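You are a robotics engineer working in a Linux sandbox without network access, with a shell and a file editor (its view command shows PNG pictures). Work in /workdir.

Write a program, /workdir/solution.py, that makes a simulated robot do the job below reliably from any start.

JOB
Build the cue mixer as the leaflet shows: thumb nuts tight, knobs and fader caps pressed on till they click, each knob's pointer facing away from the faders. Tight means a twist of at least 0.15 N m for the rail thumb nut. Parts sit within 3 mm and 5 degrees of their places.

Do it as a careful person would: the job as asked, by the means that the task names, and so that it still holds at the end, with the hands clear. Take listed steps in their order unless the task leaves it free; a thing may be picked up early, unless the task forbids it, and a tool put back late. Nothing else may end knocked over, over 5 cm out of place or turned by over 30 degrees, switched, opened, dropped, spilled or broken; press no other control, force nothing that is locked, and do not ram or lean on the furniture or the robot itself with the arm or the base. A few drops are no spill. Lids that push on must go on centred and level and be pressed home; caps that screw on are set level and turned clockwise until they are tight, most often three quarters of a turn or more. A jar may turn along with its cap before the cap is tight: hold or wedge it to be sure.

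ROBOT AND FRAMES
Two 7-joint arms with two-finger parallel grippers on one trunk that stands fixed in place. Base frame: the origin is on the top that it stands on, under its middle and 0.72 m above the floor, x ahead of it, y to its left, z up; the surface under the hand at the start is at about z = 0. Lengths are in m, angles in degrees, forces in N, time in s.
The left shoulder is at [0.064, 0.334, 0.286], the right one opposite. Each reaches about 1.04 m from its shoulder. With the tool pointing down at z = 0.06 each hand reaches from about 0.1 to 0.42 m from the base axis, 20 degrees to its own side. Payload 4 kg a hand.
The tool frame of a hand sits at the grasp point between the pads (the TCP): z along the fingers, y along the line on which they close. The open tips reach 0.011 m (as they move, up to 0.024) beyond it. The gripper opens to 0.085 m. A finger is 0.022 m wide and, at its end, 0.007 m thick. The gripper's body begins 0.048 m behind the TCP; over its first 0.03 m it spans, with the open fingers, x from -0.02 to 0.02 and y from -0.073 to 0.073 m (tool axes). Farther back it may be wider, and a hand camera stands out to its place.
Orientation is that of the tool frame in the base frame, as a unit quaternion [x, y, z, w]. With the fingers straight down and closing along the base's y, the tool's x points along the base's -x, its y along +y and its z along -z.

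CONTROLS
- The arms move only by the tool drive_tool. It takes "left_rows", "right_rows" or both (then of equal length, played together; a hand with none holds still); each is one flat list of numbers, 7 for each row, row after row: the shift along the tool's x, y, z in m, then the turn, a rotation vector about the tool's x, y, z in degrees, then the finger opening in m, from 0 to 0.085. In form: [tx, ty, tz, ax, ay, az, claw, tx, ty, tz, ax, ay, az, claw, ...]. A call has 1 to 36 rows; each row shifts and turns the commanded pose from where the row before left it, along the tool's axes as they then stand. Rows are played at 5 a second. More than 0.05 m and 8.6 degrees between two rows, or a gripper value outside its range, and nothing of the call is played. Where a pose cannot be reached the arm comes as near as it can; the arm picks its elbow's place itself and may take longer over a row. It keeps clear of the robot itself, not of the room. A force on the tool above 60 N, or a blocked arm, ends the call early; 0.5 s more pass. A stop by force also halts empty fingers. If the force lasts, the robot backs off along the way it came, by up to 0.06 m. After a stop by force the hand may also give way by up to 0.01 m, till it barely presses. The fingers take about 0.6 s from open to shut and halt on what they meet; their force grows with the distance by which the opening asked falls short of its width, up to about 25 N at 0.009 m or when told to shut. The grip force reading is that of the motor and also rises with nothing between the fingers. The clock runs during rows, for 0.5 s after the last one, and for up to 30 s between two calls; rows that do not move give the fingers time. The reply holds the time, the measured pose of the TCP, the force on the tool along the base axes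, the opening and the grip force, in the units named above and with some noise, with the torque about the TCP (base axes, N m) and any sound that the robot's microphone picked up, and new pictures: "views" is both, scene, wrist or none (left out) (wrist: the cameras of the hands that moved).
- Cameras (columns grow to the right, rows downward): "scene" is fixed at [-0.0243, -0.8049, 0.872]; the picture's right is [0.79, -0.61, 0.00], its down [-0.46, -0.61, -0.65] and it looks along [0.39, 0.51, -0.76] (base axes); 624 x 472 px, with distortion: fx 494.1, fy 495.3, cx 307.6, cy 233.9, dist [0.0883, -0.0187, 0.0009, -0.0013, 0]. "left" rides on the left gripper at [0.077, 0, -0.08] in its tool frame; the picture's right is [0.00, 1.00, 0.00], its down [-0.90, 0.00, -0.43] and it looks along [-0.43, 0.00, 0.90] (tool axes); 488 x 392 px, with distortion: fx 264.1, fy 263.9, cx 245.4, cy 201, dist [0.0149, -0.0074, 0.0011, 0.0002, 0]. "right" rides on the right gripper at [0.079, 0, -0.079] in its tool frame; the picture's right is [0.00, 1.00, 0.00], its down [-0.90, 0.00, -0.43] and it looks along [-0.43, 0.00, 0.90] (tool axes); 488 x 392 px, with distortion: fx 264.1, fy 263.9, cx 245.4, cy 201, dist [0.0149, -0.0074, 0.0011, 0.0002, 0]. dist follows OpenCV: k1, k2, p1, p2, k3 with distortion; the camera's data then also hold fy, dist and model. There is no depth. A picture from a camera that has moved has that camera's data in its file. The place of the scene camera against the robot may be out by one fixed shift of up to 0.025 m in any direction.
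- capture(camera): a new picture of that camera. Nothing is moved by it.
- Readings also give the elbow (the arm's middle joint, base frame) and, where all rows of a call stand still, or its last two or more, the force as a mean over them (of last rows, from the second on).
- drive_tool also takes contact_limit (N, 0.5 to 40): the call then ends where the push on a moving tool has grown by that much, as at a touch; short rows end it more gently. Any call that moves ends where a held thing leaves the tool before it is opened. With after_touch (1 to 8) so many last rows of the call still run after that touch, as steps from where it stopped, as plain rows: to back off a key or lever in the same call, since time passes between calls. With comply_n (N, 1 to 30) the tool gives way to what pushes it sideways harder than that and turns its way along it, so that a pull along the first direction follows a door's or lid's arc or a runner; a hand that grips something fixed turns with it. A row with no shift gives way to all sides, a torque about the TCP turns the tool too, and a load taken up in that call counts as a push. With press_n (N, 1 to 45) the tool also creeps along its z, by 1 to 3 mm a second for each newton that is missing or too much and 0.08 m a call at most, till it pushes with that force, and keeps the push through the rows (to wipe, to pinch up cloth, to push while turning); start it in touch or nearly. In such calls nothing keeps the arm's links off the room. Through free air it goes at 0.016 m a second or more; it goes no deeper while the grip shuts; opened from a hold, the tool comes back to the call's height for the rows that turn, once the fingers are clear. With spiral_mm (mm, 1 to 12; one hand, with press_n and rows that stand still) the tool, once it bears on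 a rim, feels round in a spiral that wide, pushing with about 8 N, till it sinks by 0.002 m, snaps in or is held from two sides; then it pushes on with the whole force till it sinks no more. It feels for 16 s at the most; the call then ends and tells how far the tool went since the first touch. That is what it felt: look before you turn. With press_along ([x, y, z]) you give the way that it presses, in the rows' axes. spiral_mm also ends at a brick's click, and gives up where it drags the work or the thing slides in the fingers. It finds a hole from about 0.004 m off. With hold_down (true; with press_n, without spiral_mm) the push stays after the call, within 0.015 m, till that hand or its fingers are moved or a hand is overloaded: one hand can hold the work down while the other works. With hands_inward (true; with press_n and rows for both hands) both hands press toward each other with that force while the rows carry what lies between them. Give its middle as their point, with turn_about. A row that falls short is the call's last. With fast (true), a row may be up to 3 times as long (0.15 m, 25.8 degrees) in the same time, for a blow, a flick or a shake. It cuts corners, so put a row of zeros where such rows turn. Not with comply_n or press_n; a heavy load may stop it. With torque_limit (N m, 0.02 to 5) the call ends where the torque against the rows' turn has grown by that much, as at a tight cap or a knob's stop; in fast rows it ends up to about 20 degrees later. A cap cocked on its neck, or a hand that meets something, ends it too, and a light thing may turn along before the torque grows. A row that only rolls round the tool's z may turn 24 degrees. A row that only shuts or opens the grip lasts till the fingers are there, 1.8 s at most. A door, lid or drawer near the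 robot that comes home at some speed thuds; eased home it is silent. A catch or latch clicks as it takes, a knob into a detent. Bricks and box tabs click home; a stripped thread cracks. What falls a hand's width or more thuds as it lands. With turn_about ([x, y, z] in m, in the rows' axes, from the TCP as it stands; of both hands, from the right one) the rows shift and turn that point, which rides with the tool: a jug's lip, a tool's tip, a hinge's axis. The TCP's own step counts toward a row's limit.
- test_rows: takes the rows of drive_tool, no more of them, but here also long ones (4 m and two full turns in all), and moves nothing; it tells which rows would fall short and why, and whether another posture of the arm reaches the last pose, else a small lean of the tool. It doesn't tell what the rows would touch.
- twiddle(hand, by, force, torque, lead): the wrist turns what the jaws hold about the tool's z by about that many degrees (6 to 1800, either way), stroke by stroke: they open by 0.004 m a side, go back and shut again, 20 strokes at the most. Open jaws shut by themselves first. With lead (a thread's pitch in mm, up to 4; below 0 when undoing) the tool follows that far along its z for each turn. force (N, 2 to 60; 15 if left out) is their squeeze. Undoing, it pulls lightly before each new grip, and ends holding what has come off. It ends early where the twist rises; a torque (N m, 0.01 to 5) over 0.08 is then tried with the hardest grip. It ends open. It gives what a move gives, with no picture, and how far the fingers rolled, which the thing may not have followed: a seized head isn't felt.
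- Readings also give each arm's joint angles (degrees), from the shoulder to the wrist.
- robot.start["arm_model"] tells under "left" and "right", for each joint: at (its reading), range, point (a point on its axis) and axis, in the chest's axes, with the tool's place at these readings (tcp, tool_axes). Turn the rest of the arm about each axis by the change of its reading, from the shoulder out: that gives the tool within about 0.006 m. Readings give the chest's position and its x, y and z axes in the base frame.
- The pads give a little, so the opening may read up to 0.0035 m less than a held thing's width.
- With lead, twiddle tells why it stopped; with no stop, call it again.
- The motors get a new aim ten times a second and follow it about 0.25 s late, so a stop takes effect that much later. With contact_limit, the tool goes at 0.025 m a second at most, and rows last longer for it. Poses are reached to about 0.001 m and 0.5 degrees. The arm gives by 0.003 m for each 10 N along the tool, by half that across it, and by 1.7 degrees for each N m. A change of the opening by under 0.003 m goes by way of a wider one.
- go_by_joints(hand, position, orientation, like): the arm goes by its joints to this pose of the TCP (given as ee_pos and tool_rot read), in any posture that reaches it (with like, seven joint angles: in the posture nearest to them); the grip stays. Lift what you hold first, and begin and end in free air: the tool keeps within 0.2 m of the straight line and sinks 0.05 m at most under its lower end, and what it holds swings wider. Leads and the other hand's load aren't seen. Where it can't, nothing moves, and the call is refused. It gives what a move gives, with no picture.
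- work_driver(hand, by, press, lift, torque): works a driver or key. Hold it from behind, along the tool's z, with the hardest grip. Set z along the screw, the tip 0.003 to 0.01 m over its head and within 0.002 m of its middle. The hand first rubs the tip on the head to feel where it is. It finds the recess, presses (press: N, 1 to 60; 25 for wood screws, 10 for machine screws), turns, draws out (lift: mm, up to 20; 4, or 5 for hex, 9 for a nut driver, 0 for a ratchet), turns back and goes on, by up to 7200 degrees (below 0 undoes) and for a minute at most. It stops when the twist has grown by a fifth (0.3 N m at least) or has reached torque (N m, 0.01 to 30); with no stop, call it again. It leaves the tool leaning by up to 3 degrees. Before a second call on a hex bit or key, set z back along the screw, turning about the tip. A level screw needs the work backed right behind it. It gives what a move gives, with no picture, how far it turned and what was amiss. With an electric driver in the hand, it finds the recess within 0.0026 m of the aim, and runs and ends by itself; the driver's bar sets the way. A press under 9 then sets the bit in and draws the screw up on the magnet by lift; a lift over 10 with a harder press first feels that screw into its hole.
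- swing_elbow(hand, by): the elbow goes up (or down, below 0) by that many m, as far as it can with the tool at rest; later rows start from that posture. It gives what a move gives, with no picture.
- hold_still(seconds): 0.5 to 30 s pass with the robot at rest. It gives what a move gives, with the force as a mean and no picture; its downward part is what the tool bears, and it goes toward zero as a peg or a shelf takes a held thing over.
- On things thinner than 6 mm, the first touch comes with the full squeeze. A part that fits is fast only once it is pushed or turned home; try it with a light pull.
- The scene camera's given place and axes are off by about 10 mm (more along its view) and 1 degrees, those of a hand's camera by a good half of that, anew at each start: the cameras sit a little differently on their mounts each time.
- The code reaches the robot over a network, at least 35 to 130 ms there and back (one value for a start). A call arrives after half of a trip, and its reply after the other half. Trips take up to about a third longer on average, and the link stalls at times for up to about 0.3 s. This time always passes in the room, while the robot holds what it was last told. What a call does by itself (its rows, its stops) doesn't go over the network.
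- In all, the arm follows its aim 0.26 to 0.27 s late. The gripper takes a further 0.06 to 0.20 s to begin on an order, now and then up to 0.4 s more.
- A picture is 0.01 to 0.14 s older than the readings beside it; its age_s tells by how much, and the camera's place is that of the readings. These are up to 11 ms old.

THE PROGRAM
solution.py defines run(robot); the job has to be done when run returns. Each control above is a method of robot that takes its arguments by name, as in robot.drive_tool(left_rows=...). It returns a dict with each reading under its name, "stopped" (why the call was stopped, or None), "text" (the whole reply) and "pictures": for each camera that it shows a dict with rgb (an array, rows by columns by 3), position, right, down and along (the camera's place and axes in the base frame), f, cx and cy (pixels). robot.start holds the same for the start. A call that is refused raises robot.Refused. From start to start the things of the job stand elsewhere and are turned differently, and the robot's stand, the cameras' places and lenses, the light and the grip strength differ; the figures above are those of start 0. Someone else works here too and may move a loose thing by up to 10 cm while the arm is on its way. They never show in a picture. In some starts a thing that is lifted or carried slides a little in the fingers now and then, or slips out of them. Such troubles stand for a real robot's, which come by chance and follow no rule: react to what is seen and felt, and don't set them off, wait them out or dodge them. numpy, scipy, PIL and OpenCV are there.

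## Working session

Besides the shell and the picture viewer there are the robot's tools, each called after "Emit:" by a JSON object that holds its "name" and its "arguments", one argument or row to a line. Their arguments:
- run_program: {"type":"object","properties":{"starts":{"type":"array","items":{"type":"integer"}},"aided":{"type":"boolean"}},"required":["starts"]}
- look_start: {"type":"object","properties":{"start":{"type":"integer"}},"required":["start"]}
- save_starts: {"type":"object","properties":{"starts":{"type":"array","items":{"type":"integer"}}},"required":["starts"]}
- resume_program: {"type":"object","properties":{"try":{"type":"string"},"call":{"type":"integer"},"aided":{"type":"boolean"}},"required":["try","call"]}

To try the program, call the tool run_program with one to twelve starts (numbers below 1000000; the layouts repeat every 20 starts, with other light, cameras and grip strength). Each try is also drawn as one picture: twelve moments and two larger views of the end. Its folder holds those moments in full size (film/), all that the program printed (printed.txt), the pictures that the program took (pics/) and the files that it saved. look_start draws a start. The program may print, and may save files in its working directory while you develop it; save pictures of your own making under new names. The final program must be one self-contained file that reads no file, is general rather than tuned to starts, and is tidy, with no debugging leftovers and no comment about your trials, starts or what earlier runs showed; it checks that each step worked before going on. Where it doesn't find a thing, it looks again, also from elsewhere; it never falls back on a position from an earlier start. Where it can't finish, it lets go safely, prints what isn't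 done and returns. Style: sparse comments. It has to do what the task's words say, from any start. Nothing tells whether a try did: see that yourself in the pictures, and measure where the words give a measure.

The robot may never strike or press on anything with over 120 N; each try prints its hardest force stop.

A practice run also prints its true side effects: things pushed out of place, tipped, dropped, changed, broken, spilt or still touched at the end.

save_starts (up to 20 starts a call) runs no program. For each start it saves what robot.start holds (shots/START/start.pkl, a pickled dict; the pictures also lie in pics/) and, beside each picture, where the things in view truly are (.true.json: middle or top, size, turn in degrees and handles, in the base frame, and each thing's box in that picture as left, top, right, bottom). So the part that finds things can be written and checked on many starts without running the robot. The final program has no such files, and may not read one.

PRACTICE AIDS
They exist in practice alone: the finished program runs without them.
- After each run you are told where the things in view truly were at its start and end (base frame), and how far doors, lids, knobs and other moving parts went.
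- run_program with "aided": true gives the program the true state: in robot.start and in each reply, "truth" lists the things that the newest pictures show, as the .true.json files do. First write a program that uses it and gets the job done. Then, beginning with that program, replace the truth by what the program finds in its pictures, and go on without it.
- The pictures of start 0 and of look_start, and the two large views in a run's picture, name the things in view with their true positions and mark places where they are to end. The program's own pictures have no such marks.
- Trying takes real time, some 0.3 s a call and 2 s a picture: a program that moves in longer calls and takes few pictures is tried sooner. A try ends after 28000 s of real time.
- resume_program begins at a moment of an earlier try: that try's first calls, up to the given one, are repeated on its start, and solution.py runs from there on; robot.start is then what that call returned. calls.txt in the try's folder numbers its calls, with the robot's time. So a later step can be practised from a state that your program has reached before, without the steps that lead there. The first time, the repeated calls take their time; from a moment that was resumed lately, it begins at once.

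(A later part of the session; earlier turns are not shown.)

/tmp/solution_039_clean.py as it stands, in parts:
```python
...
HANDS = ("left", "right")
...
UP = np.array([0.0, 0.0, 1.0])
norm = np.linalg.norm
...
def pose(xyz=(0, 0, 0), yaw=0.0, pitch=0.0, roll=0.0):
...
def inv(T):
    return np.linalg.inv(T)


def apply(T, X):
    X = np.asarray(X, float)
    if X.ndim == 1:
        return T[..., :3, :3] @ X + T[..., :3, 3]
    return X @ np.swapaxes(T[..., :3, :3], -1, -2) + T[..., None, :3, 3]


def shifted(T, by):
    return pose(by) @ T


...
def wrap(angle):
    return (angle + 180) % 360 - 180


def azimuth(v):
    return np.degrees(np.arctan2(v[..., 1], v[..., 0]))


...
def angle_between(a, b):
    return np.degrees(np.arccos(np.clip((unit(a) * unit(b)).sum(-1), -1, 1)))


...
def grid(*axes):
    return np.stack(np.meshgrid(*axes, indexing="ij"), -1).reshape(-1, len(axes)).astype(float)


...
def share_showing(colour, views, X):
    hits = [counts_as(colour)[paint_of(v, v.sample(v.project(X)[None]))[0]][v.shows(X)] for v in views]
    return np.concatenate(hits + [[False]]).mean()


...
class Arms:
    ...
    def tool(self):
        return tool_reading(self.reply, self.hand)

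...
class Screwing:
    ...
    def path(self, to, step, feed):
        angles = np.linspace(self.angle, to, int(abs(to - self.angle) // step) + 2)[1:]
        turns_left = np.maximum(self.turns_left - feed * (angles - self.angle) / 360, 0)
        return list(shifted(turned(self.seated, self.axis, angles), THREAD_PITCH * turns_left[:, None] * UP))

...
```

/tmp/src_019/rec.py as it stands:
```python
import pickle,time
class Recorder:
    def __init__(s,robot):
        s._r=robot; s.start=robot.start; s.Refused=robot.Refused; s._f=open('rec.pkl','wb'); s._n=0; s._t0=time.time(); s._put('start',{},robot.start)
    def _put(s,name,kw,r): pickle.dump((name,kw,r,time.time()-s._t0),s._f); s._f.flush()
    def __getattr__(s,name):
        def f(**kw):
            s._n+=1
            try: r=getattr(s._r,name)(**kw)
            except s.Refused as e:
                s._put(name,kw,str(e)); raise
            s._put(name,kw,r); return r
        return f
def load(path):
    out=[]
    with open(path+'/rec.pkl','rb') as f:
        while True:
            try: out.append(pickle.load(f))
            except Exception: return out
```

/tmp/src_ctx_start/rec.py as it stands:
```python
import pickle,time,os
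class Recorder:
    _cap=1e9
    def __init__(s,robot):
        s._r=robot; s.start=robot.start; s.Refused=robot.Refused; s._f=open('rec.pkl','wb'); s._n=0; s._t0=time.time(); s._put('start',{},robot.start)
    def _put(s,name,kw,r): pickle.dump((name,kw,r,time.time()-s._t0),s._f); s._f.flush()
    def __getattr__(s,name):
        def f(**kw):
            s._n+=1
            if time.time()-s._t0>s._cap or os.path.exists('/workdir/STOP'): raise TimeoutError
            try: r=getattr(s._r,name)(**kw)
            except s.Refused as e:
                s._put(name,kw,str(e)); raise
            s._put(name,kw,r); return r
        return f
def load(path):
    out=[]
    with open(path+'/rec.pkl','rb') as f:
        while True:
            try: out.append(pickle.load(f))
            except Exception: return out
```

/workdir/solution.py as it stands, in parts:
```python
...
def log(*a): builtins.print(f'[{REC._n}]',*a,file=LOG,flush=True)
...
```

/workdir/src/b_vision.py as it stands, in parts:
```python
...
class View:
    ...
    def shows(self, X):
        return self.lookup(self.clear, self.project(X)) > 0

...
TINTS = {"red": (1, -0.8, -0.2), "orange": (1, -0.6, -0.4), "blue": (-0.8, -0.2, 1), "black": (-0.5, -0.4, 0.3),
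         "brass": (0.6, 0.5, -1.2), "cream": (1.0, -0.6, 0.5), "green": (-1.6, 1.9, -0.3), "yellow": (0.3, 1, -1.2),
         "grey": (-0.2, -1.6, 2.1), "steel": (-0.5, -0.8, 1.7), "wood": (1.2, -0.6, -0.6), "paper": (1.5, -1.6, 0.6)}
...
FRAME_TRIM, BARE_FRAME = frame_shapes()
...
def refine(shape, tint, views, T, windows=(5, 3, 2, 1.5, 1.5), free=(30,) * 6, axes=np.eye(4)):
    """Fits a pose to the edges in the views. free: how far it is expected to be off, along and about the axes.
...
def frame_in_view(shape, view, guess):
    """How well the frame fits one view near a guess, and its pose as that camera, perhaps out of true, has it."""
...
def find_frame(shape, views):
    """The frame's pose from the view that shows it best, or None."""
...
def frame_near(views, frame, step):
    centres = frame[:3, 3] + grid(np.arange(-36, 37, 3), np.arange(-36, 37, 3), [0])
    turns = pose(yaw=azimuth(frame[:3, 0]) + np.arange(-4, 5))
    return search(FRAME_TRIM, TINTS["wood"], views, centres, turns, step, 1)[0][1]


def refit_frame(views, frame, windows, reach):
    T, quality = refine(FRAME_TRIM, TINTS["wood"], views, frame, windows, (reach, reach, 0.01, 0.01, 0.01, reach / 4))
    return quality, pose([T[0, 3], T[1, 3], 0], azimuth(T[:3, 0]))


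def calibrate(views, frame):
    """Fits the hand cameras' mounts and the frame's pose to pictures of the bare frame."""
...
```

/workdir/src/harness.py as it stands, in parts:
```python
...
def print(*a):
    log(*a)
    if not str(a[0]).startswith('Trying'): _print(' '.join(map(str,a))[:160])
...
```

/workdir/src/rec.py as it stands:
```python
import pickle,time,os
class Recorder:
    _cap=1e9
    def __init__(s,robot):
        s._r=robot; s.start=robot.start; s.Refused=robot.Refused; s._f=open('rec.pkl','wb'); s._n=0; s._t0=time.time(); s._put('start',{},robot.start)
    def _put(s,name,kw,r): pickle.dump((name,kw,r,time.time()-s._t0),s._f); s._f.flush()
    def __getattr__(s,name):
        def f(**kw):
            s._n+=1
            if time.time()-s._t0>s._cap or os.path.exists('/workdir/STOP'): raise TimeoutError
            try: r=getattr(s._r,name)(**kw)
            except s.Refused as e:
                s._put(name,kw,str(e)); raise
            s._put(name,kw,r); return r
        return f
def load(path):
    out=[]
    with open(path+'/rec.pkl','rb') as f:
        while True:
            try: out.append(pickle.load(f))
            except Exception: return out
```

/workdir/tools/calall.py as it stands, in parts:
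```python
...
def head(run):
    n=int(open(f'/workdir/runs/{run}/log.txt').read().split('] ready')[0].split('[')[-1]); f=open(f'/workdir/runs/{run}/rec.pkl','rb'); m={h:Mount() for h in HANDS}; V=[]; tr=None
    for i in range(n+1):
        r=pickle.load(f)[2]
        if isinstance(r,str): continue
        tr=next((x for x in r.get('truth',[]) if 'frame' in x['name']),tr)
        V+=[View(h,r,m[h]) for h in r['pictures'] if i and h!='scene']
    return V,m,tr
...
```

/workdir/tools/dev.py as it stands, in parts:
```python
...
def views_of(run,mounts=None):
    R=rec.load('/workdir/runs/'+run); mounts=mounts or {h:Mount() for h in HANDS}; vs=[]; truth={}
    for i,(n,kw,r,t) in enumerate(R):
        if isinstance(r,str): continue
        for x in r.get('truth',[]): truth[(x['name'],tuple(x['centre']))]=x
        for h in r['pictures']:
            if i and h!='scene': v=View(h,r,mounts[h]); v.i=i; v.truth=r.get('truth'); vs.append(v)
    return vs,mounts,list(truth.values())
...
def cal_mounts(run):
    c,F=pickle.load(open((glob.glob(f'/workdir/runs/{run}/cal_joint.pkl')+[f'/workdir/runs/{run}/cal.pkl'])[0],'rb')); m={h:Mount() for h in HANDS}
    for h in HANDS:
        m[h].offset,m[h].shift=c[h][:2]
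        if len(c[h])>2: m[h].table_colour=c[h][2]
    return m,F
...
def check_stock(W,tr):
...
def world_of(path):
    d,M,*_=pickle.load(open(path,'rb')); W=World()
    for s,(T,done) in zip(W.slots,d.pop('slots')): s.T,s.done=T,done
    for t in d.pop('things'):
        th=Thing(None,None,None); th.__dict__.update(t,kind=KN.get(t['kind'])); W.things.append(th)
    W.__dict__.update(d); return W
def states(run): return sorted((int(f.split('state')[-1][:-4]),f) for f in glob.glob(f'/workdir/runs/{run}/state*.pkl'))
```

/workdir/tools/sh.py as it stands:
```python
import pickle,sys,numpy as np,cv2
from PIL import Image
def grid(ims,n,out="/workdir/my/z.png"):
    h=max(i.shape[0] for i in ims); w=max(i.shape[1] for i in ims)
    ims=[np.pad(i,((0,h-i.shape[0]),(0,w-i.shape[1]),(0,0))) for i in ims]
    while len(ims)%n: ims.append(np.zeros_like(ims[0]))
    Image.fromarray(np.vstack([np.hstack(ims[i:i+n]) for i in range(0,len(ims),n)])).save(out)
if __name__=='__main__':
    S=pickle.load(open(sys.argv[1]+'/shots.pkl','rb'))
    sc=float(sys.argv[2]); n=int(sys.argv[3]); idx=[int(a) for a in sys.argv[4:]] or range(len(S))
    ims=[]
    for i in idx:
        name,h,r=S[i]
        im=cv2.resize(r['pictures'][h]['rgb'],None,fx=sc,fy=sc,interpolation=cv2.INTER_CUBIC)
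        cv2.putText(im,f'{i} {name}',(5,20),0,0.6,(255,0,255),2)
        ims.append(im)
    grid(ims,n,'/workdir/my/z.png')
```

Emit:
{"name": "run_program", "arguments": {
  "starts": [111,102,131],
  "aided": true
}}

```text
start 111: the program ran to its end; ended at 131 s after 57 calls; force stops 0; side effects: none; picture: runs/040_start111/film.png
truly, at the start (base frame, m): mixer frame middle [0.304, 0.296, 0.03], turned -112.0 degrees; vocal strip middle [0.446, 0.586, 0.031], turned -76.0 degrees; guitar strip middle [0.462, 0.695, 0.031], turned -101.0 degrees; drum strip middle [0.487, 0.509, 0.029], turned 90.0 degrees; master strip middle [0.314, 0.835, 0.022], turned 63.0 degrees; clamp rail middle [0.434, -0.005, 0.021], turned -90.0 degrees; clamp rail middle [0.474, -0.005, 0.021], turned -90.0 degrees; rail thumb nut middle [0.355, -0.236, 0.008], turned -102.0 degrees; rail thumb nut middle [0.202, 0.053, 0.008], turned -48.0 degrees; rail thumb nut middle [0.262, -0.162, 0.008], turned 131.0 degrees; rail thumb nut middle [0.375, -0.104, 0.017], turned 159.0 degrees; vocal knob middle [0.585, 0.278, 0.009], turned 86.0 degrees; guitar knob middle [0.461, -0.222, 0.009], turned 178.0 degrees; drum knob middle [0.444, -0.17, 0.009], turned 8.0 degrees; vocal knob middle [0.57, 0.225, 0.009], turned 57.0 degrees; guitar knob middle [0.555, 0.329, 0.009], turned -1.0 degrees
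truly, at the end (base frame, m): mixer frame middle [0.304, 0.296, 0.03], turned -112.0 degrees; vocal strip middle [0.446, 0.586, 0.031], turned -76.0 degrees; guitar strip middle [0.462, 0.695, 0.031], turned -101.0 degrees; drum strip middle [0.487, 0.509, 0.029], turned 90.0 degrees; master strip middle [0.314, 0.835, 0.022], turned 63.0 degrees; clamp rail middle [0.434, -0.005, 0.021], turned -90.0 degrees; clamp rail middle [0.474, -0.005, 0.021], turned -90.0 degrees; rail thumb nut middle [0.355, -0.236, 0.008], turned -102.0 degrees; rail thumb nut middle [0.202, 0.053, 0.008], turned -48.0 degrees; rail thumb nut middle [0.262, -0.162, 0.008], turned 131.0 degrees; rail thumb nut middle [0.375, -0.104, 0.017], turned 159.0 degrees; vocal knob middle [0.585, 0.278, 0.009], turned 86.0 degrees; guitar knob middle [0.461, -0.222, 0.009], turned 178.0 degrees; drum knob middle [0.444, -0.17, 0.009], turned 8.0 degrees; vocal knob middle [0.57, 0.225, 0.009], turned 57.0 degrees; guitar knob middle [0.555, 0.329, 0.009], turned -1.0 degrees
[304.39 295.85] -111.7312441839513

start 102: the program ran to its end; ended at 139 s after 59 calls; force stops 0; side effects: none; picture: runs/040_start102/film.png
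truly, at the start (base frame, m): mixer frame middle [0.31, -0.336, 0.03], turned 0.0 degrees; vocal strip middle [0.37, -0.024, 0.031], turned -90.0 degrees; guitar strip middle [0.282, 0.218, 0.022], turned 141.0 degrees; drum strip middle [0.589, -0.284, 0.022], turned 114.0 degrees; master strip middle [0.294, -0.119, 0.031], turned -76.0 degrees; clamp rail middle [0.434, -0.605, 0.021], turned -90.0 degrees; clamp rail middle [0.474, -0.605, 0.021], turned -90.0 degrees; rail thumb nut middle [0.242, -0.467, 0.008], turned 80.0 degrees; rail thumb nut middle [0.335, -0.834, 0.008], turned -89.0 degrees; rail thumb nut middle [0.141, -0.749, 0.008], turned -54.0 degrees; rail thumb nut middle [0.323, -0.746, 0.008], turned -92.0 degrees; vocal knob middle [0.286, -0.641, 0.018], turned 100.0 degrees; guitar knob middle [0.179, -0.588, 0.009], turned -40.0 degrees; drum knob middle [0.327, -0.454, 0.009], turned 16.0 degrees; vocal knob middle [0.287, -0.496, 0.018], turned -146.0 degrees; guitar knob middle [0.515, -0.381, 0.009], turned -77.0 degrees
truly, at the end (base frame, m): mixer frame middle [0.31, -0.336, 0.03], turned 0.0 degrees; vocal strip middle [0.37, -0.024, 0.031], turned -90.0 degrees; guitar strip middle [0.282, 0.218, 0.022], turned 141.0 degrees; drum strip middle [0.589, -0.284, 0.022], turned 114.0 degrees; master strip middle [0.294, -0.119, 0.031], turned -76.0 degrees; clamp rail middle [0.434, -0.605, 0.021], turned -90.0 degrees; clamp rail middle [0.474, -0.605, 0.021], turned -90.0 degrees; rail thumb nut middle [0.242, -0.467, 0.008], turned 80.0 degrees; rail thumb nut middle [0.335, -0.834, 0.008], turned -89.0 degrees; rail thumb nut middle [0.141, -0.749, 0.008], turned -54.0 degrees; rail thumb nut middle [0.323, -0.746, 0.008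], turned -92.0 degrees; vocal knob middle [0.286, -0.641, 0.018], turned 100.0 degrees; guitar knob middle [0.179, -0.588, 0.009], turned -40.0 degrees; drum knob middle [0.327, -0.454, 0.009], turned 16.0 degrees; vocal knob middle [0.287, -0.496, 0.018], turned -146.0 degrees; guitar knob middle [0.515, -0.381, 0.009], turned -77.0 degrees
[ 310.12 -336.43] -0.37701663061185753

start 131: the program ran to its end; ended at 136 s after 59 calls; force stops 0; side effects: none; picture: runs/040_start131/film.png
truly, at the start (base frame, m): mixer frame middle [0.304, 0.296, 0.03], turned -112.0 degrees; vocal strip middle [0.446, 0.586, 0.031], turned -76.0 degrees; guitar strip middle [0.462, 0.695, 0.031], turned -101.0 degrees; drum strip middle [0.487, 0.509, 0.029], turned 90.0 degrees; master strip middle [0.314, 0.835, 0.022], turned 63.0 degrees; clamp rail middle [0.434, -0.005, 0.021], turned -90.0 degrees; clamp rail middle [0.474, -0.005, 0.021], turned -90.0 degrees; rail thumb nut middle [0.355, -0.236, 0.008], turned -102.0 degrees; rail thumb nut middle [0.202, 0.053, 0.008], turned -48.0 degrees; rail thumb nut middle [0.262, -0.162, 0.008], turned 131.0 degrees; rail thumb nut middle [0.375, -0.104, 0.017], turned 159.0 degrees; vocal knob middle [0.585, 0.278, 0.009], turned 86.0 degrees; guitar knob middle [0.461, -0.222, 0.009], turned 178.0 degrees; drum knob middle [0.444, -0.17, 0.009], turned 8.0 degrees; vocal knob middle [0.57, 0.225, 0.009], turned 57.0 degrees; guitar knob middle [0.555, 0.329, 0.009], turned -1.0 degrees
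truly, at the end (base frame, m): mixer frame middle [0.304, 0.296, 0.03], turned -112.0 degrees; vocal strip middle [0.446, 0.586, 0.031], turned -76.0 degrees; guitar strip middle [0.462, 0.695, 0.031], turned -101.0 degrees; drum strip middle [0.487, 0.509, 0.029], turned 90.0 degrees; master strip middle [0.314, 0.835, 0.022], turned 63.0 degrees; clamp rail middle [0.434, -0.005, 0.021], turned -90.0 degrees; clamp rail middle [0.474, -0.005, 0.021], turned -90.0 degrees; rail thumb nut middle [0.202, 0.053, 0.008], turned -48.0 degrees; rail thumb nut middle [0.262, -0.162, 0.008], turned 131.0 degrees; vocal knob middle [0.585, 0.278, 0.009], turned 86.0 degrees; guitar knob middle [0.461, -0.222, 0.009], turned 178.0 degrees; vocal knob middle [0.57, 0.225, 0.009], turned 57.0 degrees; guitar knob middle [0.555, 0.329, 0.009], turned -1.0 degrees; drum knob middle [0.172, 0.105, 0.009], turned -116.0 degrees; vocal fader cap middle [0.254, 0.11, 0.016], turned -146.0 degrees; guitar fader cap middle [0.487, 0.374, 0.007], turned 81.0 degrees
[304.21 295.95] -111.6651581653071
```

```bash
cd /workdir && python3 tools/calall.py 40; cat > /tmp/r6.py <<'EOF'
exec(open('/workdir/tools/dev.py').read())
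for run in ('040_start111','040_start131','040_start102'):
    m,F=cal_mounts(run); vs,m,tr=views_of(run,m)
    for h in HANDS: print(run,h,m[h].offset,m[h].shift,m[h].table_colour)
    W=world_of(states(run)[0][1]); print(check_stock(W,tr))
    if '111' in run:
        for v in vs:
            s=v.shows(apply(F,FRAME_TRIM.marks[:,:3])).mean()
            if s>.3: T,q=refine(BARE_FRAME,TINTS['wood'],[v],F,(1.5,),(.01,)*6); q2,T2=frame_in_view(BARE_FRAME,v,F); print(v.i,v.hand,round(s,2),round(q,2),round(q2,2),(inv(F)@T2)[:3,3],v.eye,azimuth(v.T[:3,0]).round())
EOF
python3 /tmp/r6.py
```

```text
040_start102 e0 8 e1 0 e 0.5 dm 0.03 R 0.91 q [0.9, 0.91, 0.93] [0.88, 0.9, 0.92] 5s
040_start111 e0 8 e1 1 e 0.4 dm 0.04 R 0.90 q [0.86, 0.9, 0.93] [0.9, 0.91, 0.93] 4s
040_start131 e0 2 e1 1 e 0.2 dm 0.07 R 0.91 q [0.89, 0.93, 0.94] [0.89, 0.91, 0.93] 6s
040_start111 left [-4.72  6.65 10.65  0.04  0.91  0.1 ] [ 0.24 -0.66  0.83] [ 0.   -0.17  4.88]
040_start111 right [-5.42  5.28  2.45  0.26 -0.14  0.04] [-0.35  0.43 -1.4 ] [-0.01 -0.18  5.1 ]
['brass:6/4']
5 right 0.58 0.83 0.48 [-27.22   1.92  22.11] [140.6   17.25 462.63] 72.0
7 right 0.9 0.95 0.83 [1.54 1.64 2.76] [347.66  35.99 462.9 ] 48.0
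23 left 0.55 0.72 0.49 [-24.73  14.63  31.6 ] [200.72 667.64 453.88] -108.0
25 left 0.5 0.68 0.4 [31.98  0.18 -0.9 ] [419.2  685.28 453.88] -132.0
27 left 1.0 0.92 0.93 [ 0.14  0.19 -0.53] [387.19 443.36 453.39] -156.0
29 left 0.74 0.9 0.9 [ 0.   -0.04  0.09] [604.8  300.15 454.02] 180.0
31 left 0.53 0.8 0.59 [-32.91   9.28  18.61] [363.39 163.58 453.66] 156.0
33 left 0.51 0.9 0.86 [2.18 2.57 3.09] [356.05 -42.9  454.1 ] 132.0
35 left 0.4 0.78 0.89 [4.1  1.11 4.44] [144.54 -26.41 453.78] 108.0
37 left 1.0 0.9 0.9 [ 0.05 -0.02  0.12] [273.77 441.83 343.18] -110.0
39 left 0.98 0.86 0.87 [ 0.11 -0.21 -0.44] [489.7  361.95 313.35] 140.0
41 left 1.0 0.93 0.94 [0.06 0.25 0.38] [404.38 133.19 439.54] 90.0
43 left 1.0 0.87 0.89 [ 0.02 -0.34 -0.11] [173.   170.82 442.72] 70.0
45 left 0.75 0.92 0.93 [ 0.14 -0.03 -0.13] [362.43 394.38 268.28] 179.0
49 right 1.0 0.91 0.91 [-0.03  0.13  0.3 ] [333.06 151.94 351.43] 70.0
51 right 1.0 0.93 0.94 [ 0.01 -0.1   0.06] [482.71 223.83 321.77] 40.0
53 right 0.93 0.9 0.92 [ 0.25 -0.08  0.23] [174.39 239.88 353.15] 50.0
55 right 0.87 0.92 0.93 [-0.06  0.09 -0.14] [223.59 357.58 280.85] 50.0
57 right 0.9 0.91 0.93 [ 0.02  0.07 -0.19] [404.7  252.33 276.87] 40.0
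040_start131 left [ -1.45  -0.42 -21.83  -0.09  -0.05  -0.27] [-0.32  0.72  0.5 ] [ 0.01 -0.16  5.06]
040_start131 right [ 1.96 -2.86  2.68 -0.43 -0.51  0.04] [ 0.52 -0.22 -1.44] [ 0.   -0.14  5.17]
['black:4/3']
040_start102 left [ 2.11 -4.13  0.49  0.45  0.55 -0.55] [ 0.79 -0.59  0.5 ] [ 0.01 -0.15  4.98]
040_start102 right [ -6.17   1.02 -10.92  -0.18  -0.39  -0.08] [-0.42 -0.07 -1.1 ] [ 0.   -0.16  5.02]
['black:5/3', 'brass:3/4', 'rail thumb nut off [183.   5.   1.] dyaw 0 tilt 0/0']
```

```bash
cd /workdir && cat > tools/frompics.py <<'EOF'
import json,os
from PIL import Image
def pic_views(run,calrun,lo=1,hi=10**6):
    m,F=cal_mounts(calrun); vs,m,tr=views_of(calrun,m)
    cam={h:next(inv(v.tool)@shifted(v.reported,-m[h].shift) for v in vs if v.hand==h) for h in HANDS}
    out=[]
    for f in sorted(glob.glob(f'/workdir/runs/{run}/pics/*.json'),key=lambda f:int(os.path.basename(f).split('_')[0])):
        n,h=os.path.basename(f)[:-5].split('_')
        if not lo<=int(n)<=hi: continue
        p=json.load(open(f)); p['rgb']=np.array(Image.open(f[:-4]+'png').convert('RGB'))
        Rp=pose(1000*np.array(p['position'])); Rp[:3,:3]=Rotation.from_matrix(np.transpose([p['right'],p['down'],p['along']])).as_matrix()
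        T=shifted(Rp,-m[h].shift)@inv(cam[h])
        v=View(h,{'pictures':{h:p},h+'_ee_pos':T[:3,3]/1000,h+'_tool_rot':Rotation.from_matrix(T[:3,:3]).as_quat(),h+'_opening':.022},m[h]); v.i=int(n); out.append(v)
    return out,F
def sheet(ims,cols,path='/tmp/o.png'):
    ims=list(ims); ims+=[ims[0]*0]*(-len(ims)%cols); Image.fromarray(np.vstack([np.hstack(ims[i:i+cols]) for i in range(0,len(ims),cols)])).save(path)
EOF
cat > /tmp/r7.py <<'EOF'
exec(open('/workdir/tools/dev.py').read()); exec(open('/workdir/tools/frompics.py').read())
V,F=pic_views('039_start111','040_start111',1,700)
calls=[l.split() for l in open('/workdir/runs/039_start111/calls.txt') if l[0].isdigit()]
tm={int(c[0]):c[1] for c in calls}
for v in V:
    P=apply(inv(F),apply(v.tool,[0,0,20]))
    if P[2]<85 and (abs(P[:2])<[130,100]).all(): print(v.i,tm.get(v.i),v.hand[0],P.round(1),'lean',angle_between(v.tool[:3,2],-UP).round(),'q %.2f'%refit_frame([v],F,(2,2,1.5),1)[0])
print([v.i for v in V if v.i<70])
EOF
python3 /tmp/r7.py; ls runs/040_start111/pics | grep png | tr '\n' ' '
```

```text
98 252.7 l [-66.   -6.5  75.3] lean 0.0 q 0.43
123 327.5 l [-21.7  -6.6  74.3] lean 0.0 q 0.53
144 377.4 l [22.2 -6.8 76. ] lean 8.0 q 0.53
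165 431.4 l [65.8 -6.  75.7] lean 8.0 q 0.89
191 506.2 l [ 0.  82.4 68.9] lean 0.0 q 0.98
212 553.5 r [ -0.  -82.9  69.4] lean 0.0 q 0.80
241 621.2 r [104.1 -81.3  72.1] lean 0.0 q 0.84
321 815.9 r [104.   82.9  72.4] lean 0.0 q 0.90
390 1011.6 l [-103.9  -81.2   72.2] lean 8.0 q 0.31
402 1041.0 l [104.2  83.8  74.1] lean 8.0 q 0.89
418 1113.1 l [104.3  83.2  73.9] lean 8.0 q 0.83
454 1231.5 l [103.7  82.9  74.1] lean 0.0 q 0.99
470 1283.4 l [103.8  82.6  73.5] lean 0.0 q 0.96
486 1327.2 l [103.5  83.   73.4] lean 0.0 q 0.92
525 1434.2 r [103.8  82.5  73.2] lean 0.0 q 0.71
541 1477.8 r [104.2  82.   73. ] lean 0.0 q 0.90
556 1524.3 r [103.7  82.1  73.2] lean 0.0 q 0.73
591 1632.1 r [103.8  82.7  73.4] lean 0.0 q 0.72
607 1680.4 r [103.8  81.9  73.5] lean 0.0 q 0.70
623 1730.5 r [103.6  82.3  73.4] lean 0.0 q 0.71
661 1836.7 l [103.6  82.3  73.6] lean 0.0 q 0.72
677 1889.2 l [103.7  82.7  73.2] lean 0.0 q 0.71
692 1941.0 l [104.4  82.8  73.1] lean 0.0 q 0.84
[6, 8, 11, 14, 16, 19, 21, 24, 27, 29, 32, 34, 37, 39, 42, 44, 47, 49, 52, 55, 58, 64, 66, 69]
000_left.png 000_right.png 000_scene.png 006_right.png 008_right.png 011_right.png 014_right.png 016_right.png 019_right.png 021_right.png 024_right.png 027_left.png 029_left.png 032_left.png 034_left.png 037_left.png 039_left.png 042_left.png 044_left.png 047_left.png 049_left.png 052_left.png 055_left.png 058_left.png 064_right.png 066_right.png 069_right.png 071_right.png 074_right.png 
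```

```bash
cd /workdir && grep -n "FRAME_TRIM = \|BARE_FRAME = " -B1 -A5 src/b_vision.py | cut -c1-170; grep -n "def frame_marks" -A22 src/b_vision.py; cat > /tmp/r8.py <<'EOF'
exec(open('/workdir/tools/dev.py').read()); exec(open('/workdir/tools/frompics.py').read())
V,F=pic_views('039_start111','040_start111',389,401)
print([v.i for v in V]); views=V[1:]
for G in (F,F@pose(yaw=180)): print(refit_frame(views,G,(2,2,1.5),20)[0])
g=find_frame(FRAME_TRIM,views); print(g[:2,3],azimuth(g[:3,0]))
ims=[cv2.resize(v.rgb,(366,294)) for v in V]
V,F=pic_views('039_start102','040_start102',75,2000)
last=None
for v in V:
    a=v.T[:3,2]; P=v.eye-a*(v.eye[2]-15)/a[2]; Q=apply(inv(F),apply(v.tool,[0,0,20]))
    if Q[2]<85 and (abs(Q[:2])<[130,100]).all(): print('\n',v.i,'HOLD',v.hand[0],Q.round(),'lean',angle_between(v.tool[:3,2],-UP).round(),end=' :: ')
    else: print(v.i,v.hand[0],end=' ')
sheet(ims,4)
EOF
python3 /tmp/r8.py
```

```text
174-
175:FRAME_TRIM, BARE_FRAME = frame_shapes()
176-STRIP_SHAPE = Shape(corners((-21.3, -89.85, 6.15), (21.3, 89.85, 7.1)),
177-                    [line((0, -69, 7.2), (0, -56, 7.2), DARK_LINE, 4), line((0, -38, 7.2), (0, -26, 7.2), DARK_LINE, 4)],
178-                    [block((-21.5, -90, 5), (21.5, 90, 7.1)), block((-18, -70, -22), (18, 70, 4), 9),
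179-                     block((-7, -12, 7), (7, 0, 21.5), 5), block((-4, -48, 7), (4, -46, 16)),
180-                     block((-3, 19, 7), (3, 25, 20.5)), block((-3, 54, 7), (3, 60, 20.5))], 64)
[390, 395, 397, 399]
0.8177714883200373
0.7211346178733073
[304.72 295.83] -111.55478814161452
75 l 79 l 81 l 83 l 
 92 HOLD l [-66.  -6.  74.] lean 0.0 :: 104 r 106 r 109 r 
 121 HOLD l [-22.  -6.  75.] lean 0.0 :: 133 r 138 r 141 r 
 149 HOLD r [22. -6. 75.] lean 0.0 :: 156 r 158 r 161 r 
 169 HOLD r [66. -6. 75.] lean 0.0 :: 175 r 178 r 180 r 182 r 184 r 186 r 
 194 HOLD r [ 0. 82. 69.] lean 0.0 :: 202 r 208 r 212 r 
 219 HOLD r [ -0. -82.  69.] lean 0.0 :: 226 r 228 r 230 r 232 r 235 r 237 r 
 251 HOLD l [-104.   82.   73.] lean 22.0 :: 255 l 257 l 260 l 
 263 HOLD l [-104.   82.   72.] lean 22.0 :: 350 r 352 r 354 r 
 363 HOLD r [-103.  -83.   74.] lean 22.0 :: 450 r 452 r 454 r 
 462 HOLD r [104.  82.  72.] lean 0.0 :: 512 r 514 r 516 r 518 r 520 r 522 r 525 r 527 r 530 l 532 l 534 l 536 l 538 l 540 l 542 l 544 l 548 r 550 r 552 r 555 r 557 r 559 r 561 r 563 r 565 r 567 r 569 r 571 r 574 r 578 r 580 r 582 r 584 r 586 r 588 r 
 597 HOLD r [105. -82.  73.] lean 0.0 :: 657 r 659 r 661 r 663 r 665 r 667 r 
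 676 HOLD r [-66.  57.  60.] lean 22.0 :: 
 684 HOLD r [91. 15. 78.] lean 5.0 :: 687 r 689 r 
 698 HOLD r [-22.  57.  58.] lean 8.0 :: 706 r 708 r 710 r 716 r 718 r 721 r 723 r 725 r 
 727 HOLD r [-21. -53.  83.] lean 25.0 :: 733 r 735 r 737 r 743 r 745 r 748 r 754 r 756 r 758 r 773 l 775 l 777 l 790 l 792 l 
 795 HOLD l [-80.  44.  77.] lean 5.0 :: 
 806 HOLD l [23. 57. 57.] lean 0.0 :: 815 r 817 r 819 r 821 r 823 r 826 r 
 836 HOLD r [-67.  22.  61.] lean 22.0 :: 846 r 848 r 850 r 
 859 HOLD r [-22.  23.  59.] lean 8.0 :: 866 r 868 r 870 r 
 880 HOLD r [22. 23. 59.] lean 0.0 :: 887 r 889 r 891 r 893 r 895 r 897 r 
 906 HOLD r [-66. -47.  64.] lean 22.0 :: 915 r 917 r 919 r 
 928 HOLD r [-22. -48.  62.] lean 8.0 :: 936 r 938 r 940 r 
 948 HOLD r [ 23. -47.  62.] lean 0.0 :: 956 r 958 r 960 r 
 968 HOLD r [ 66. -47.  62.] lean 0.0 :: 972 r 974 r 976 r 
 979 HOLD r [ 66. -47.  62.] lean 0.0 :: 989 r 991 r 993 r 
```

View /tmp/o.png

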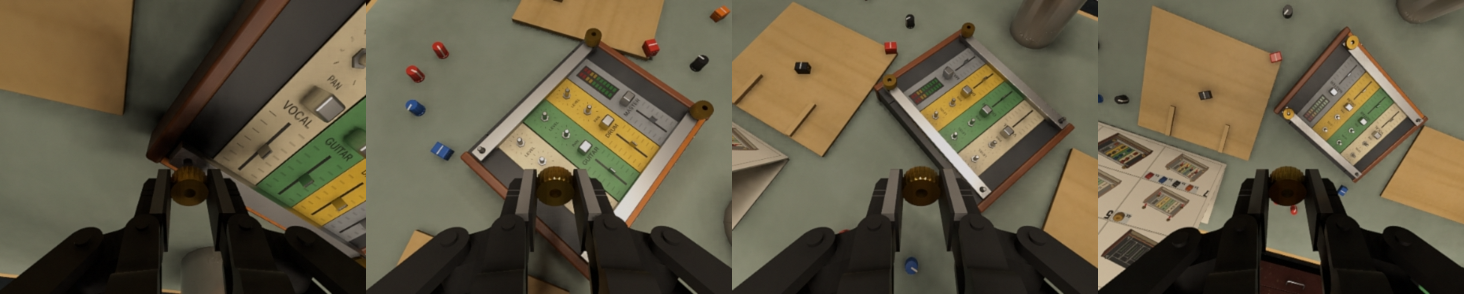

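```bash
cd /workdir && sed -n '/^def frame_shapes/,/^def /p' src/b_vision.py; cat > /tmp/r9.py <<'EOF'
exec(open('/workdir/tools/dev.py').read()); exec(open('/workdir/tools/frompics.py').read())
V,F=pic_views('039_start111','040_start111',166,240)
ims=[]
for lo in (166,213):
    views=[v for v in V if v.i>lo][:3]; print([(v.i,v.hand) for v in views]); ims+=[cv2.resize(v.rgb,(366,294)) for v in views]
    for G in (F,F@pose(yaw=180)): print(refit_frame(views,G,(2,2,1.5),20)[0],refit_frame(views,frame_near(views,G,3),(5,3,2,1.5,1.5),20)[0])
    g=find_frame(FRAME_TRIM,views); print(g[:2,3],azimuth(g[:3,0]))
V,F=pic_views('039_start102','040_start102',700,800)
ims+=[cv2.putText(cv2.resize(v.rgb[20:250,100:390],(366,294)),str(v.i),(2,14),0,.5,(255,0,255),1) for v in V if v.i in(706,708,710,716,721,725,735,756,775)]
sheet(ims,3)
EOF
python3 /tmp/r9.py
```

```text
def frame_shapes():
    """The frame by the marks that stay in view all through the job, and by all that it shows while it is empty."""
    trim = [line((100, -92.75, 38.6), (-100, -92.75, 38.6), RIM, 20), line((-100, -98.95, 38.6), (100, -98.95, 38.6), RIM, 20),
            line((-100, 100.05, 37.8), (100, 100.05, 37.8), EDGE, 16)]
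    bare = [circle((x, y, 41.3), 7.25) for x, y in STUDS] + [line((x, -12, 12), (x, 43, 12), LIGHT_LINE) for x in BAYS]
    for s in (-1, 1):
        trim += [line((s * 117.55, s * 66, 38.3), (s * 117.55, -s * 66, 38.3), RIM, 16),
                 line((s * 128, -s * 90, 38.3), (s * 128, s * 90, 38.3), RIM, 16)]
        bare += [line((s * 86.55, -65, 37.7), (s * 86.55, 65, 37.7), count=14),
                 line((-80, s * 71.35, 38), (80, s * 71.35, 38), count=14)]
    body = block((-128, -101, 3), (128, 101, 39), 7)
    solid = [body[body[:, 2] > 3]] + [lathe([(3, 50), (3, 59)], 6) + (x, y, 0) for x, y in STUDS]
    return Shape(None, trim, solid), Shape(None, trim + bare, solid)


def strip_side(s):
[(172, 'left'), (174, 'left'), (176, 'left')]
0.820371085721892 0.8196985085803465
0.6311577683812222 0.5545320537167707
[304.21 296.07] -111.79806689821801
[(221, 'right'), (223, 'right'), (225, 'right')]
0.6736615583057832 0.7444800546749034
0.8444249765638702 0.6182208830807324
[305.48 295.11] 68.28176068771738
```

View /tmp/o.png

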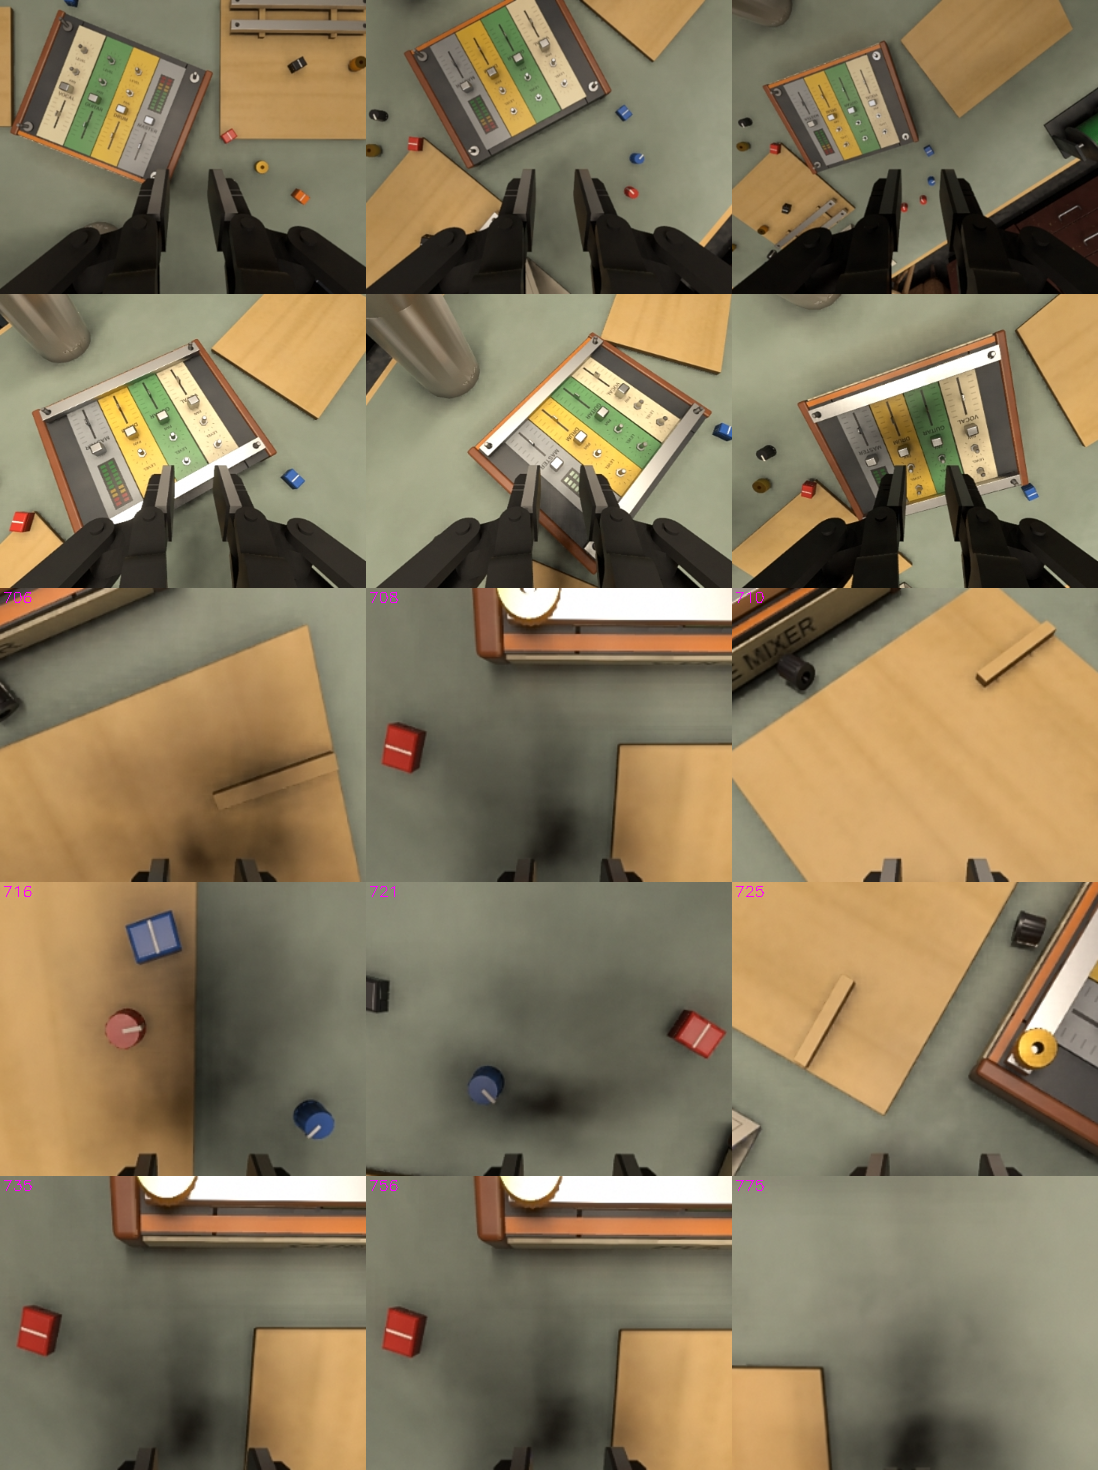

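```bash
cd /workdir && sed -n '/^def measure/,/^def search/p' src/b_vision.py; grep -n "RIM" src/b_vision.py | head -5;  cat > /tmp/r9.py <<'EOF'
exec(open('/workdir/tools/dev.py').read()); exec(open('/workdir/tools/frompics.py').read())
import re
V,F=pic_views('039_start111','040_start111',214,226)
views=V[:3]
for G in (F,F@pose(yaw=180)):
    for q,T in (refit_frame(views,G,(2,2,1.5),20),refit_frame(views,frame_near(views,G,3),(5,3,2,1.5,1.5),20)): D=inv(G)@T; print(q,D[:3,3],azimuth(D[:3,0]))
for f in sorted(glob.glob('/workdir/runs/0[23][478]_*/log.txt')):
    L=[[float(x) for x in re.findall(r'-?\d+\.?\d*',l)] for l in open(f) if '] mixer' in l]
    if len(L)>3: L=np.array(L); d=np.diff(L,axis=0); print(f[14:25],[(int(a[0]),round(norm(x[1:3]),1),round(wrap(x[3]),1)) for a,x in zip(L[1:],d) if norm(x[1:3])>1.2 or abs(wrap(x[3]))>.6])
EOF
python3 /tmp/r9.py | sed 's/np.float64//g'
```

```text
def measure(shape, tint, view, T, window, fine):
    """Looks along the normals of the model's edges. Gives model points, pixels found, normals and weights."""
    X, uv, normal, kind = shape.edges(view, T)
    use = (view.lookup(view.clear, uv) > 0) & (fine | (kind == RIM))
    X, uv, normal, kind = X[use], uv[use], normal[use], kind[use, None]
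    if not len(X):
        return X, uv, normal, np.zeros(0)
    steps = np.arange(-window - 4, window + 4.01, 0.25)
    colours = view.sample(uv[:, None] + steps[:, None] * normal[:, None])
    response = fall = -4 * ndimage.gaussian_filter1d(log_colour(colours) @ tint, 3.2, axis=1, order=1)
    if fine:
        grey = colours.mean(2)
        level = grey.mean(1, keepdims=True)
        slope = 4 * norm(ndimage.gaussian_filter1d(colours, 2.4, axis=1, order=1), axis=2) / (level + 10)
        width = np.clip(3.4 * view.scale(T[:3, 3]), 4.5, 8)
        ridge = -3 * width ** 2 * ndimage.gaussian_filter1d(grey - level, width, axis=1, order=2) / (level + 10)
        rising = np.gradient(grey, axis=1) > 0
        response = np.select([kind == RIM, kind == EDGE, kind == LIGHTER, kind == LIGHT_LINE],
                             [slope * np.clip(0.4 + fall / 0.04, 0, 1), slope, slope * rising, ridge], -ridge)
    response, steps = response[:, 16:-16], steps[16:-16]
    inner = response[:, 1:-1]
    peaks = np.where((inner >= response[:, :-2]) & (inner > response[:, 2:]), inner, 0)
    k = (peaks / (1 + (steps[1:-1] / window) ** 2)).argmax(1)
    rows = np.arange(len(k))
    a, b, c = response[rows, k], response[rows, k + 1], response[rows, k + 2]
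    offset = steps[k + 1] + np.clip(0.125 * (a - c) / np.minimum(a - 2 * b + c, -1e-9), -0.25, 0.25)
    return X, uv + offset[:, None] * normal, normal, np.clip(peaks[rows, k] / 0.05 - 0.3, 0, 1)


def refine(shape, tint, views, T, windows=(5, 3, 2, 1.5, 1.5), free=(30,) * 6, axes=np.eye(4)):
    """Fits a pose to the edges in the views. free: how far it is expected to be off, along and about the axes.

    Gives the pose and the share of the model's edges that agree with the pictures."""
    pivot = shifted(axes, T[:3, 3] - axes[:3, 3])
    start, moved, quality = inv(pivot) @ T, np.zeros(6), 0.0
    prior = np.diag(0.25 / np.square(free))
    for window in windows:
        found = [measure(shape, tint, view, T, window, window <= 2) for view in views]
        weight = np.concatenate([f[3] for f in found])
        if weight.sum() < 5:
            return T, 0.0
        poses = np.array([nudged(pivot, moved + d) @ start for d in np.r_[np.zeros((1, 6)), 0.01 * np.eye(6)]])
        errors = np.hstack([((view.project(apply(poses, X)) - uv) * normal).sum(-1)
                            for view, (X, uv, normal, _) in zip(views, found)])
        error, J, step = errors[0], (errors[1:] - errors[0]).T / 0.01, np.zeros(6)
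        for softness in (window, window / 2, window / 4, window / 4):
            w = weight / (1 + ((error + J @ step) / softness) ** 2)
            step = -np.linalg.solve((J.T * w) @ J + prior, (J.T * w) @ error + prior @ moved)
        moved += step
        T = nudged(pivot, moved) @ start
        quality = float(np.mean(weight * np.exp(-((error + J @ step) / 0.8) ** 2)))
    return T, quality


def frame_in_view(shape, view, guess):
    """How well the frame fits one view near a guess, and its pose as that camera, perhaps out of true, has it."""
    best = (0.0, guess)
    for by in [0 * UP, *ring(0 * UP, 13, 6), *ring(0 * UP, 26, 12), *ring(0 * UP, 39, 18)]:
        T, quality = refine(shape, TINTS["wood"], [view], shifted(guess, by), (9, 6, 4, 3, 2, 1.5), (30, 30, 15, 1, 1, 5))
        if quality > best[0] and abs(T[2, 3]) < 35:
            best = (quality, T)
        if best[0] > 0.82:
            break
    return best


def find_frame(shape, views):
    """The frame's pose from the view that shows it best, or None."""
    found = []
    for view in views:
        along = view.T[:3, 2]
        below = view.eye - along * (view.eye[2] - 38) / along[2]
        centres = grid(np.arange(-330, 331, 8), np.arange(-330, 331, 8), [-38]) + below
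        centres = centres[view.shows(centres + 38 * UP)]
        turns = pose(yaw=np.arange(0, 360, 4))
        found += [(score, view, T) for score, T in search(FRAME_TRIM, TINTS["wood"], [view], centres, turns, 8, 2)]
    fits = [frame_in_view(shape, view, T) for _, view, T in sorted(found, key=lambda fit: -fit[0])[:6]]
    T = max(fits + [(0.45, None)], key=lambda fit: fit[0])[1]
    return None if T is None else pose(T[:3, 3] * [1, 1, 0], azimuth(T[:3, 0]))


def frame_near(views, frame, step):
    centres = frame[:3, 3] + grid(np.arange(-36, 37, 3), np.arange(-36, 37, 3), [0])
    turns = pose(yaw=azimuth(frame[:3, 0]) + np.arange(-4, 5))
    return search(FRAME_TRIM, TINTS["wood"], views, centres, turns, step, 1)[0][1]


def refit_frame(views, frame, windows, reach):
    T, quality = refine(FRAME_TRIM, TINTS["wood"], views, frame, windows, (reach, reach, 0.01, 0.01, 0.01, reach / 4))
    return quality, pose([T[0, 3], T[1, 3], 0], azimuth(T[:3, 0]))


def calibrate(views, frame):
    """Fits the hand cameras' mounts and the frame's pose to pictures of the bare frame."""
    mounts = {view.hand: view.mount for view in views}
    for hand, mount in mounts.items():
        own = [view for view in views if view.hand == hand]
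        A = np.concatenate([np.c_[view.reported[:3, :3], np.eye(3)] for view in own] + [0.05 * np.eye(6)[3:]])
        b = np.concatenate([view.reported[:3, 3] - view.tool[:3, 3] for view in own] + [np.zeros(3)])
        mount.shift = np.linalg.lstsq(A, b, rcond=None)[0][3:]
    for view in views:
        view.place()
    fits = {view: frame_in_view(BARE_FRAME, view, frame) for view in views
            if view.shows(apply(frame, FRAME_TRIM.marks[:, :3])).mean() > 0.55}
    used = [view for view in fits if fits[view][0] > 0.73 * max(quality for quality, _ in fits.values())]
    found = [measure(BARE_FRAME, TINTS["wood"], view, fits[view][1], 1.5, True) for view in used]

    def errors(x):
        for i, mount in enumerate(mounts.values()):
            mount.offset = x[3 + 6 * i:9 + 6 * i]
        T, out = pose([x[0], x[1], 0], x[2]), [x[3:] * np.tile([0.03] * 3 + [0.3] * 3, len(mounts))]
        for view, (X, uv, normal, weight) in zip(used, found):
            view.place()
            out.append(weight * ((view.project(apply(T, X)) - uv) * normal).sum(1))
        return np.concatenate(out)

    x = np.concatenate([frame[:2, 3], [azimuth(frame[:3, 0])]] + [mount.offset for mount in mounts.values()])
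    for softness in (3, 0.4, 0.2):
        x = least_squares(errors, x, loss="soft_l1" if softness > 1 else "cauchy", f_scale=softness, max_nfev=25).x
        errors(x)
        frame = pose([x[0], x[1], 0], x[2])
        found = [measure(BARE_FRAME, TINTS["wood"], view, frame, 1.5, True) for view in used]
    for view in views:
        view.update()
    return frame
85:RIM, EDGE, LIGHTER, LIGHT_LINE, DARK_LINE = range(5)
92:    """Rows of point, direction, facing and kind. A RIM has the tint on its left, a LIGHTER edge the dark."""
142:            X, ahead, kind = np.r_[X, rim], np.r_[ahead, rim + 0.2 * unit(side)], np.r_[kind, np.full(len(rim), RIM)]
154:    trim = [line((100, -92.75, 38.6), (-100, -92.75, 38.6), RIM, 20), line((-100, -98.95, 38.6), (100, -98.95, 38.6), RIM, 20),
158:        trim += [line((s * 117.55, s * 66, 38.3), (s * 117.55, -s * 66, 38.3), RIM, 16),
0.6736615583057832 [ 0.06 -0.63  0.  ] -0.02759012736150291
0.7444800546749034 [ 0.06 -1.17  0.  ] -0.014934551921166711
0.8444249765638702 [-0.06 -1.15  0.  ] 0.019668855794838572
0.6182208830807324 [-0.04  3.56  0.  ] -0.028352969488732727
027_start60 []
027_start61 []
027_start62 []
027_start63 []
027_start64 [(538, (1.4), (0.5))]
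027_start66 []
027_start68 []
027_start73 []
027_start76 []
027_start78 []
027_start79 []
034_start62 []
034_start65 [(86, (1.7), (0.1))]
034_start67 []
034_start70 []
034_start71 []
034_start72 []
034_start74 [(497, (1.4), (0.1))]
034_start75 []
034_start77 []
034_start88 []
034_start93 [(89, (2.2), (-0.1))]
038_start80 []
038_start81 []
038_start83 [(501, (1.0), (-0.7))]
038_start84 []
038_start85 []
038_start86 []
038_start89 []
038_start94 []
038_start96 []
038_start97 []
038_start98 []
038_start99 []
```

```bash
cd /workdir && cat > /tmp/r10.py <<'EOF'
import sys; sys.argv=['',38]
src=open('/workdir/tools/calall.py').read().split('def one')[0]; exec(src)
def one(run):
    V,m,tr=head(run); O=V[:-10]; m0,Fo=cal_mounts(run)
    for h in HANDS: m[h].table_colour=m0[h].table_colour
    F=calibrate(O,Fo@pose(yaw=180)); X=grid(np.arange(-100,101,10),[-96],[38.6])
    a=[share_showing('orange',O,apply(T,X)) for T in (F@pose(yaw=180),F)]
    G=calibrate(V,F@pose(yaw=180))
    return f'{run} {a[0]:.2f} {a[1]:.2f} e1 {norm((F-Fo)[:2,3]):.1f} e {norm((G-Fo)[:2,3]):.1f}'
runs=[r for r in sorted(os.listdir('/workdir/runs')) if r[:3] in('038','040','027') and os.path.exists(f'/workdir/runs/{r}/cal.pkl')]
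with Pool(2) as p:
    for x in p.imap(one,runs): print(x,flush=True)
EOF
time python3 /tmp/r10.py
```

```text
027_start60 0.98 0.00 e1 4.2 e 0.0
027_start61 0.93 0.00 e1 0.3 e 0.0
027_start62 0.16 0.00 e1 26.0 e 0.0
027_start63 0.80 0.00 e1 3.3 e 0.0
027_start64 0.36 0.00 e1 3.1 e 0.0
027_start65 0.93 0.00 e1 0.6 e 0.0
027_start66 0.10 0.00 e1 11.9 e 0.0
027_start68 0.25 0.00 e1 19.5 e 0.0
027_start73 0.99 0.00 e1 0.9 e 0.0
027_start76 0.21 0.00 e1 27.8 e 0.0
027_start78 0.14 0.01 e1 46.3 e 0.1
027_start79 0.55 0.00 e1 6.5 e 0.0
038_start80 0.98 0.00 e1 1.1 e 0.0
038_start81 0.76 0.00 e1 0.9 e 0.0
038_start83 0.16 0.00 e1 18.2 e 0.0
038_start84 0.30 0.00 e1 7.7 e 0.0
038_start85 0.87 0.00 e1 4.2 e 0.1
038_start86 0.05 0.00 e1 40.5 e 0.3
038_start89 0.07 0.00 e1 56.2 e 0.3
038_start94 0.53 0.00 e1 23.1 e 0.1
038_start96 0.52 0.00 e1 7.1 e 0.0
038_start97 0.10 0.00 e1 3.8 e 0.0
038_start98 0.26 0.00 e1 17.8 e 0.0
038_start99 0.44 0.00 e1 12.1 e 0.0
040_start102 0.86 0.00 e1 0.5 e 0.0
040_start111 0.24 0.00 e1 33.1 e 0.0
040_start131 0.26 0.00 e1 7.9 e 0.0
real	0m42.575s
user	1m21.866s
sys	0m0.477s
```

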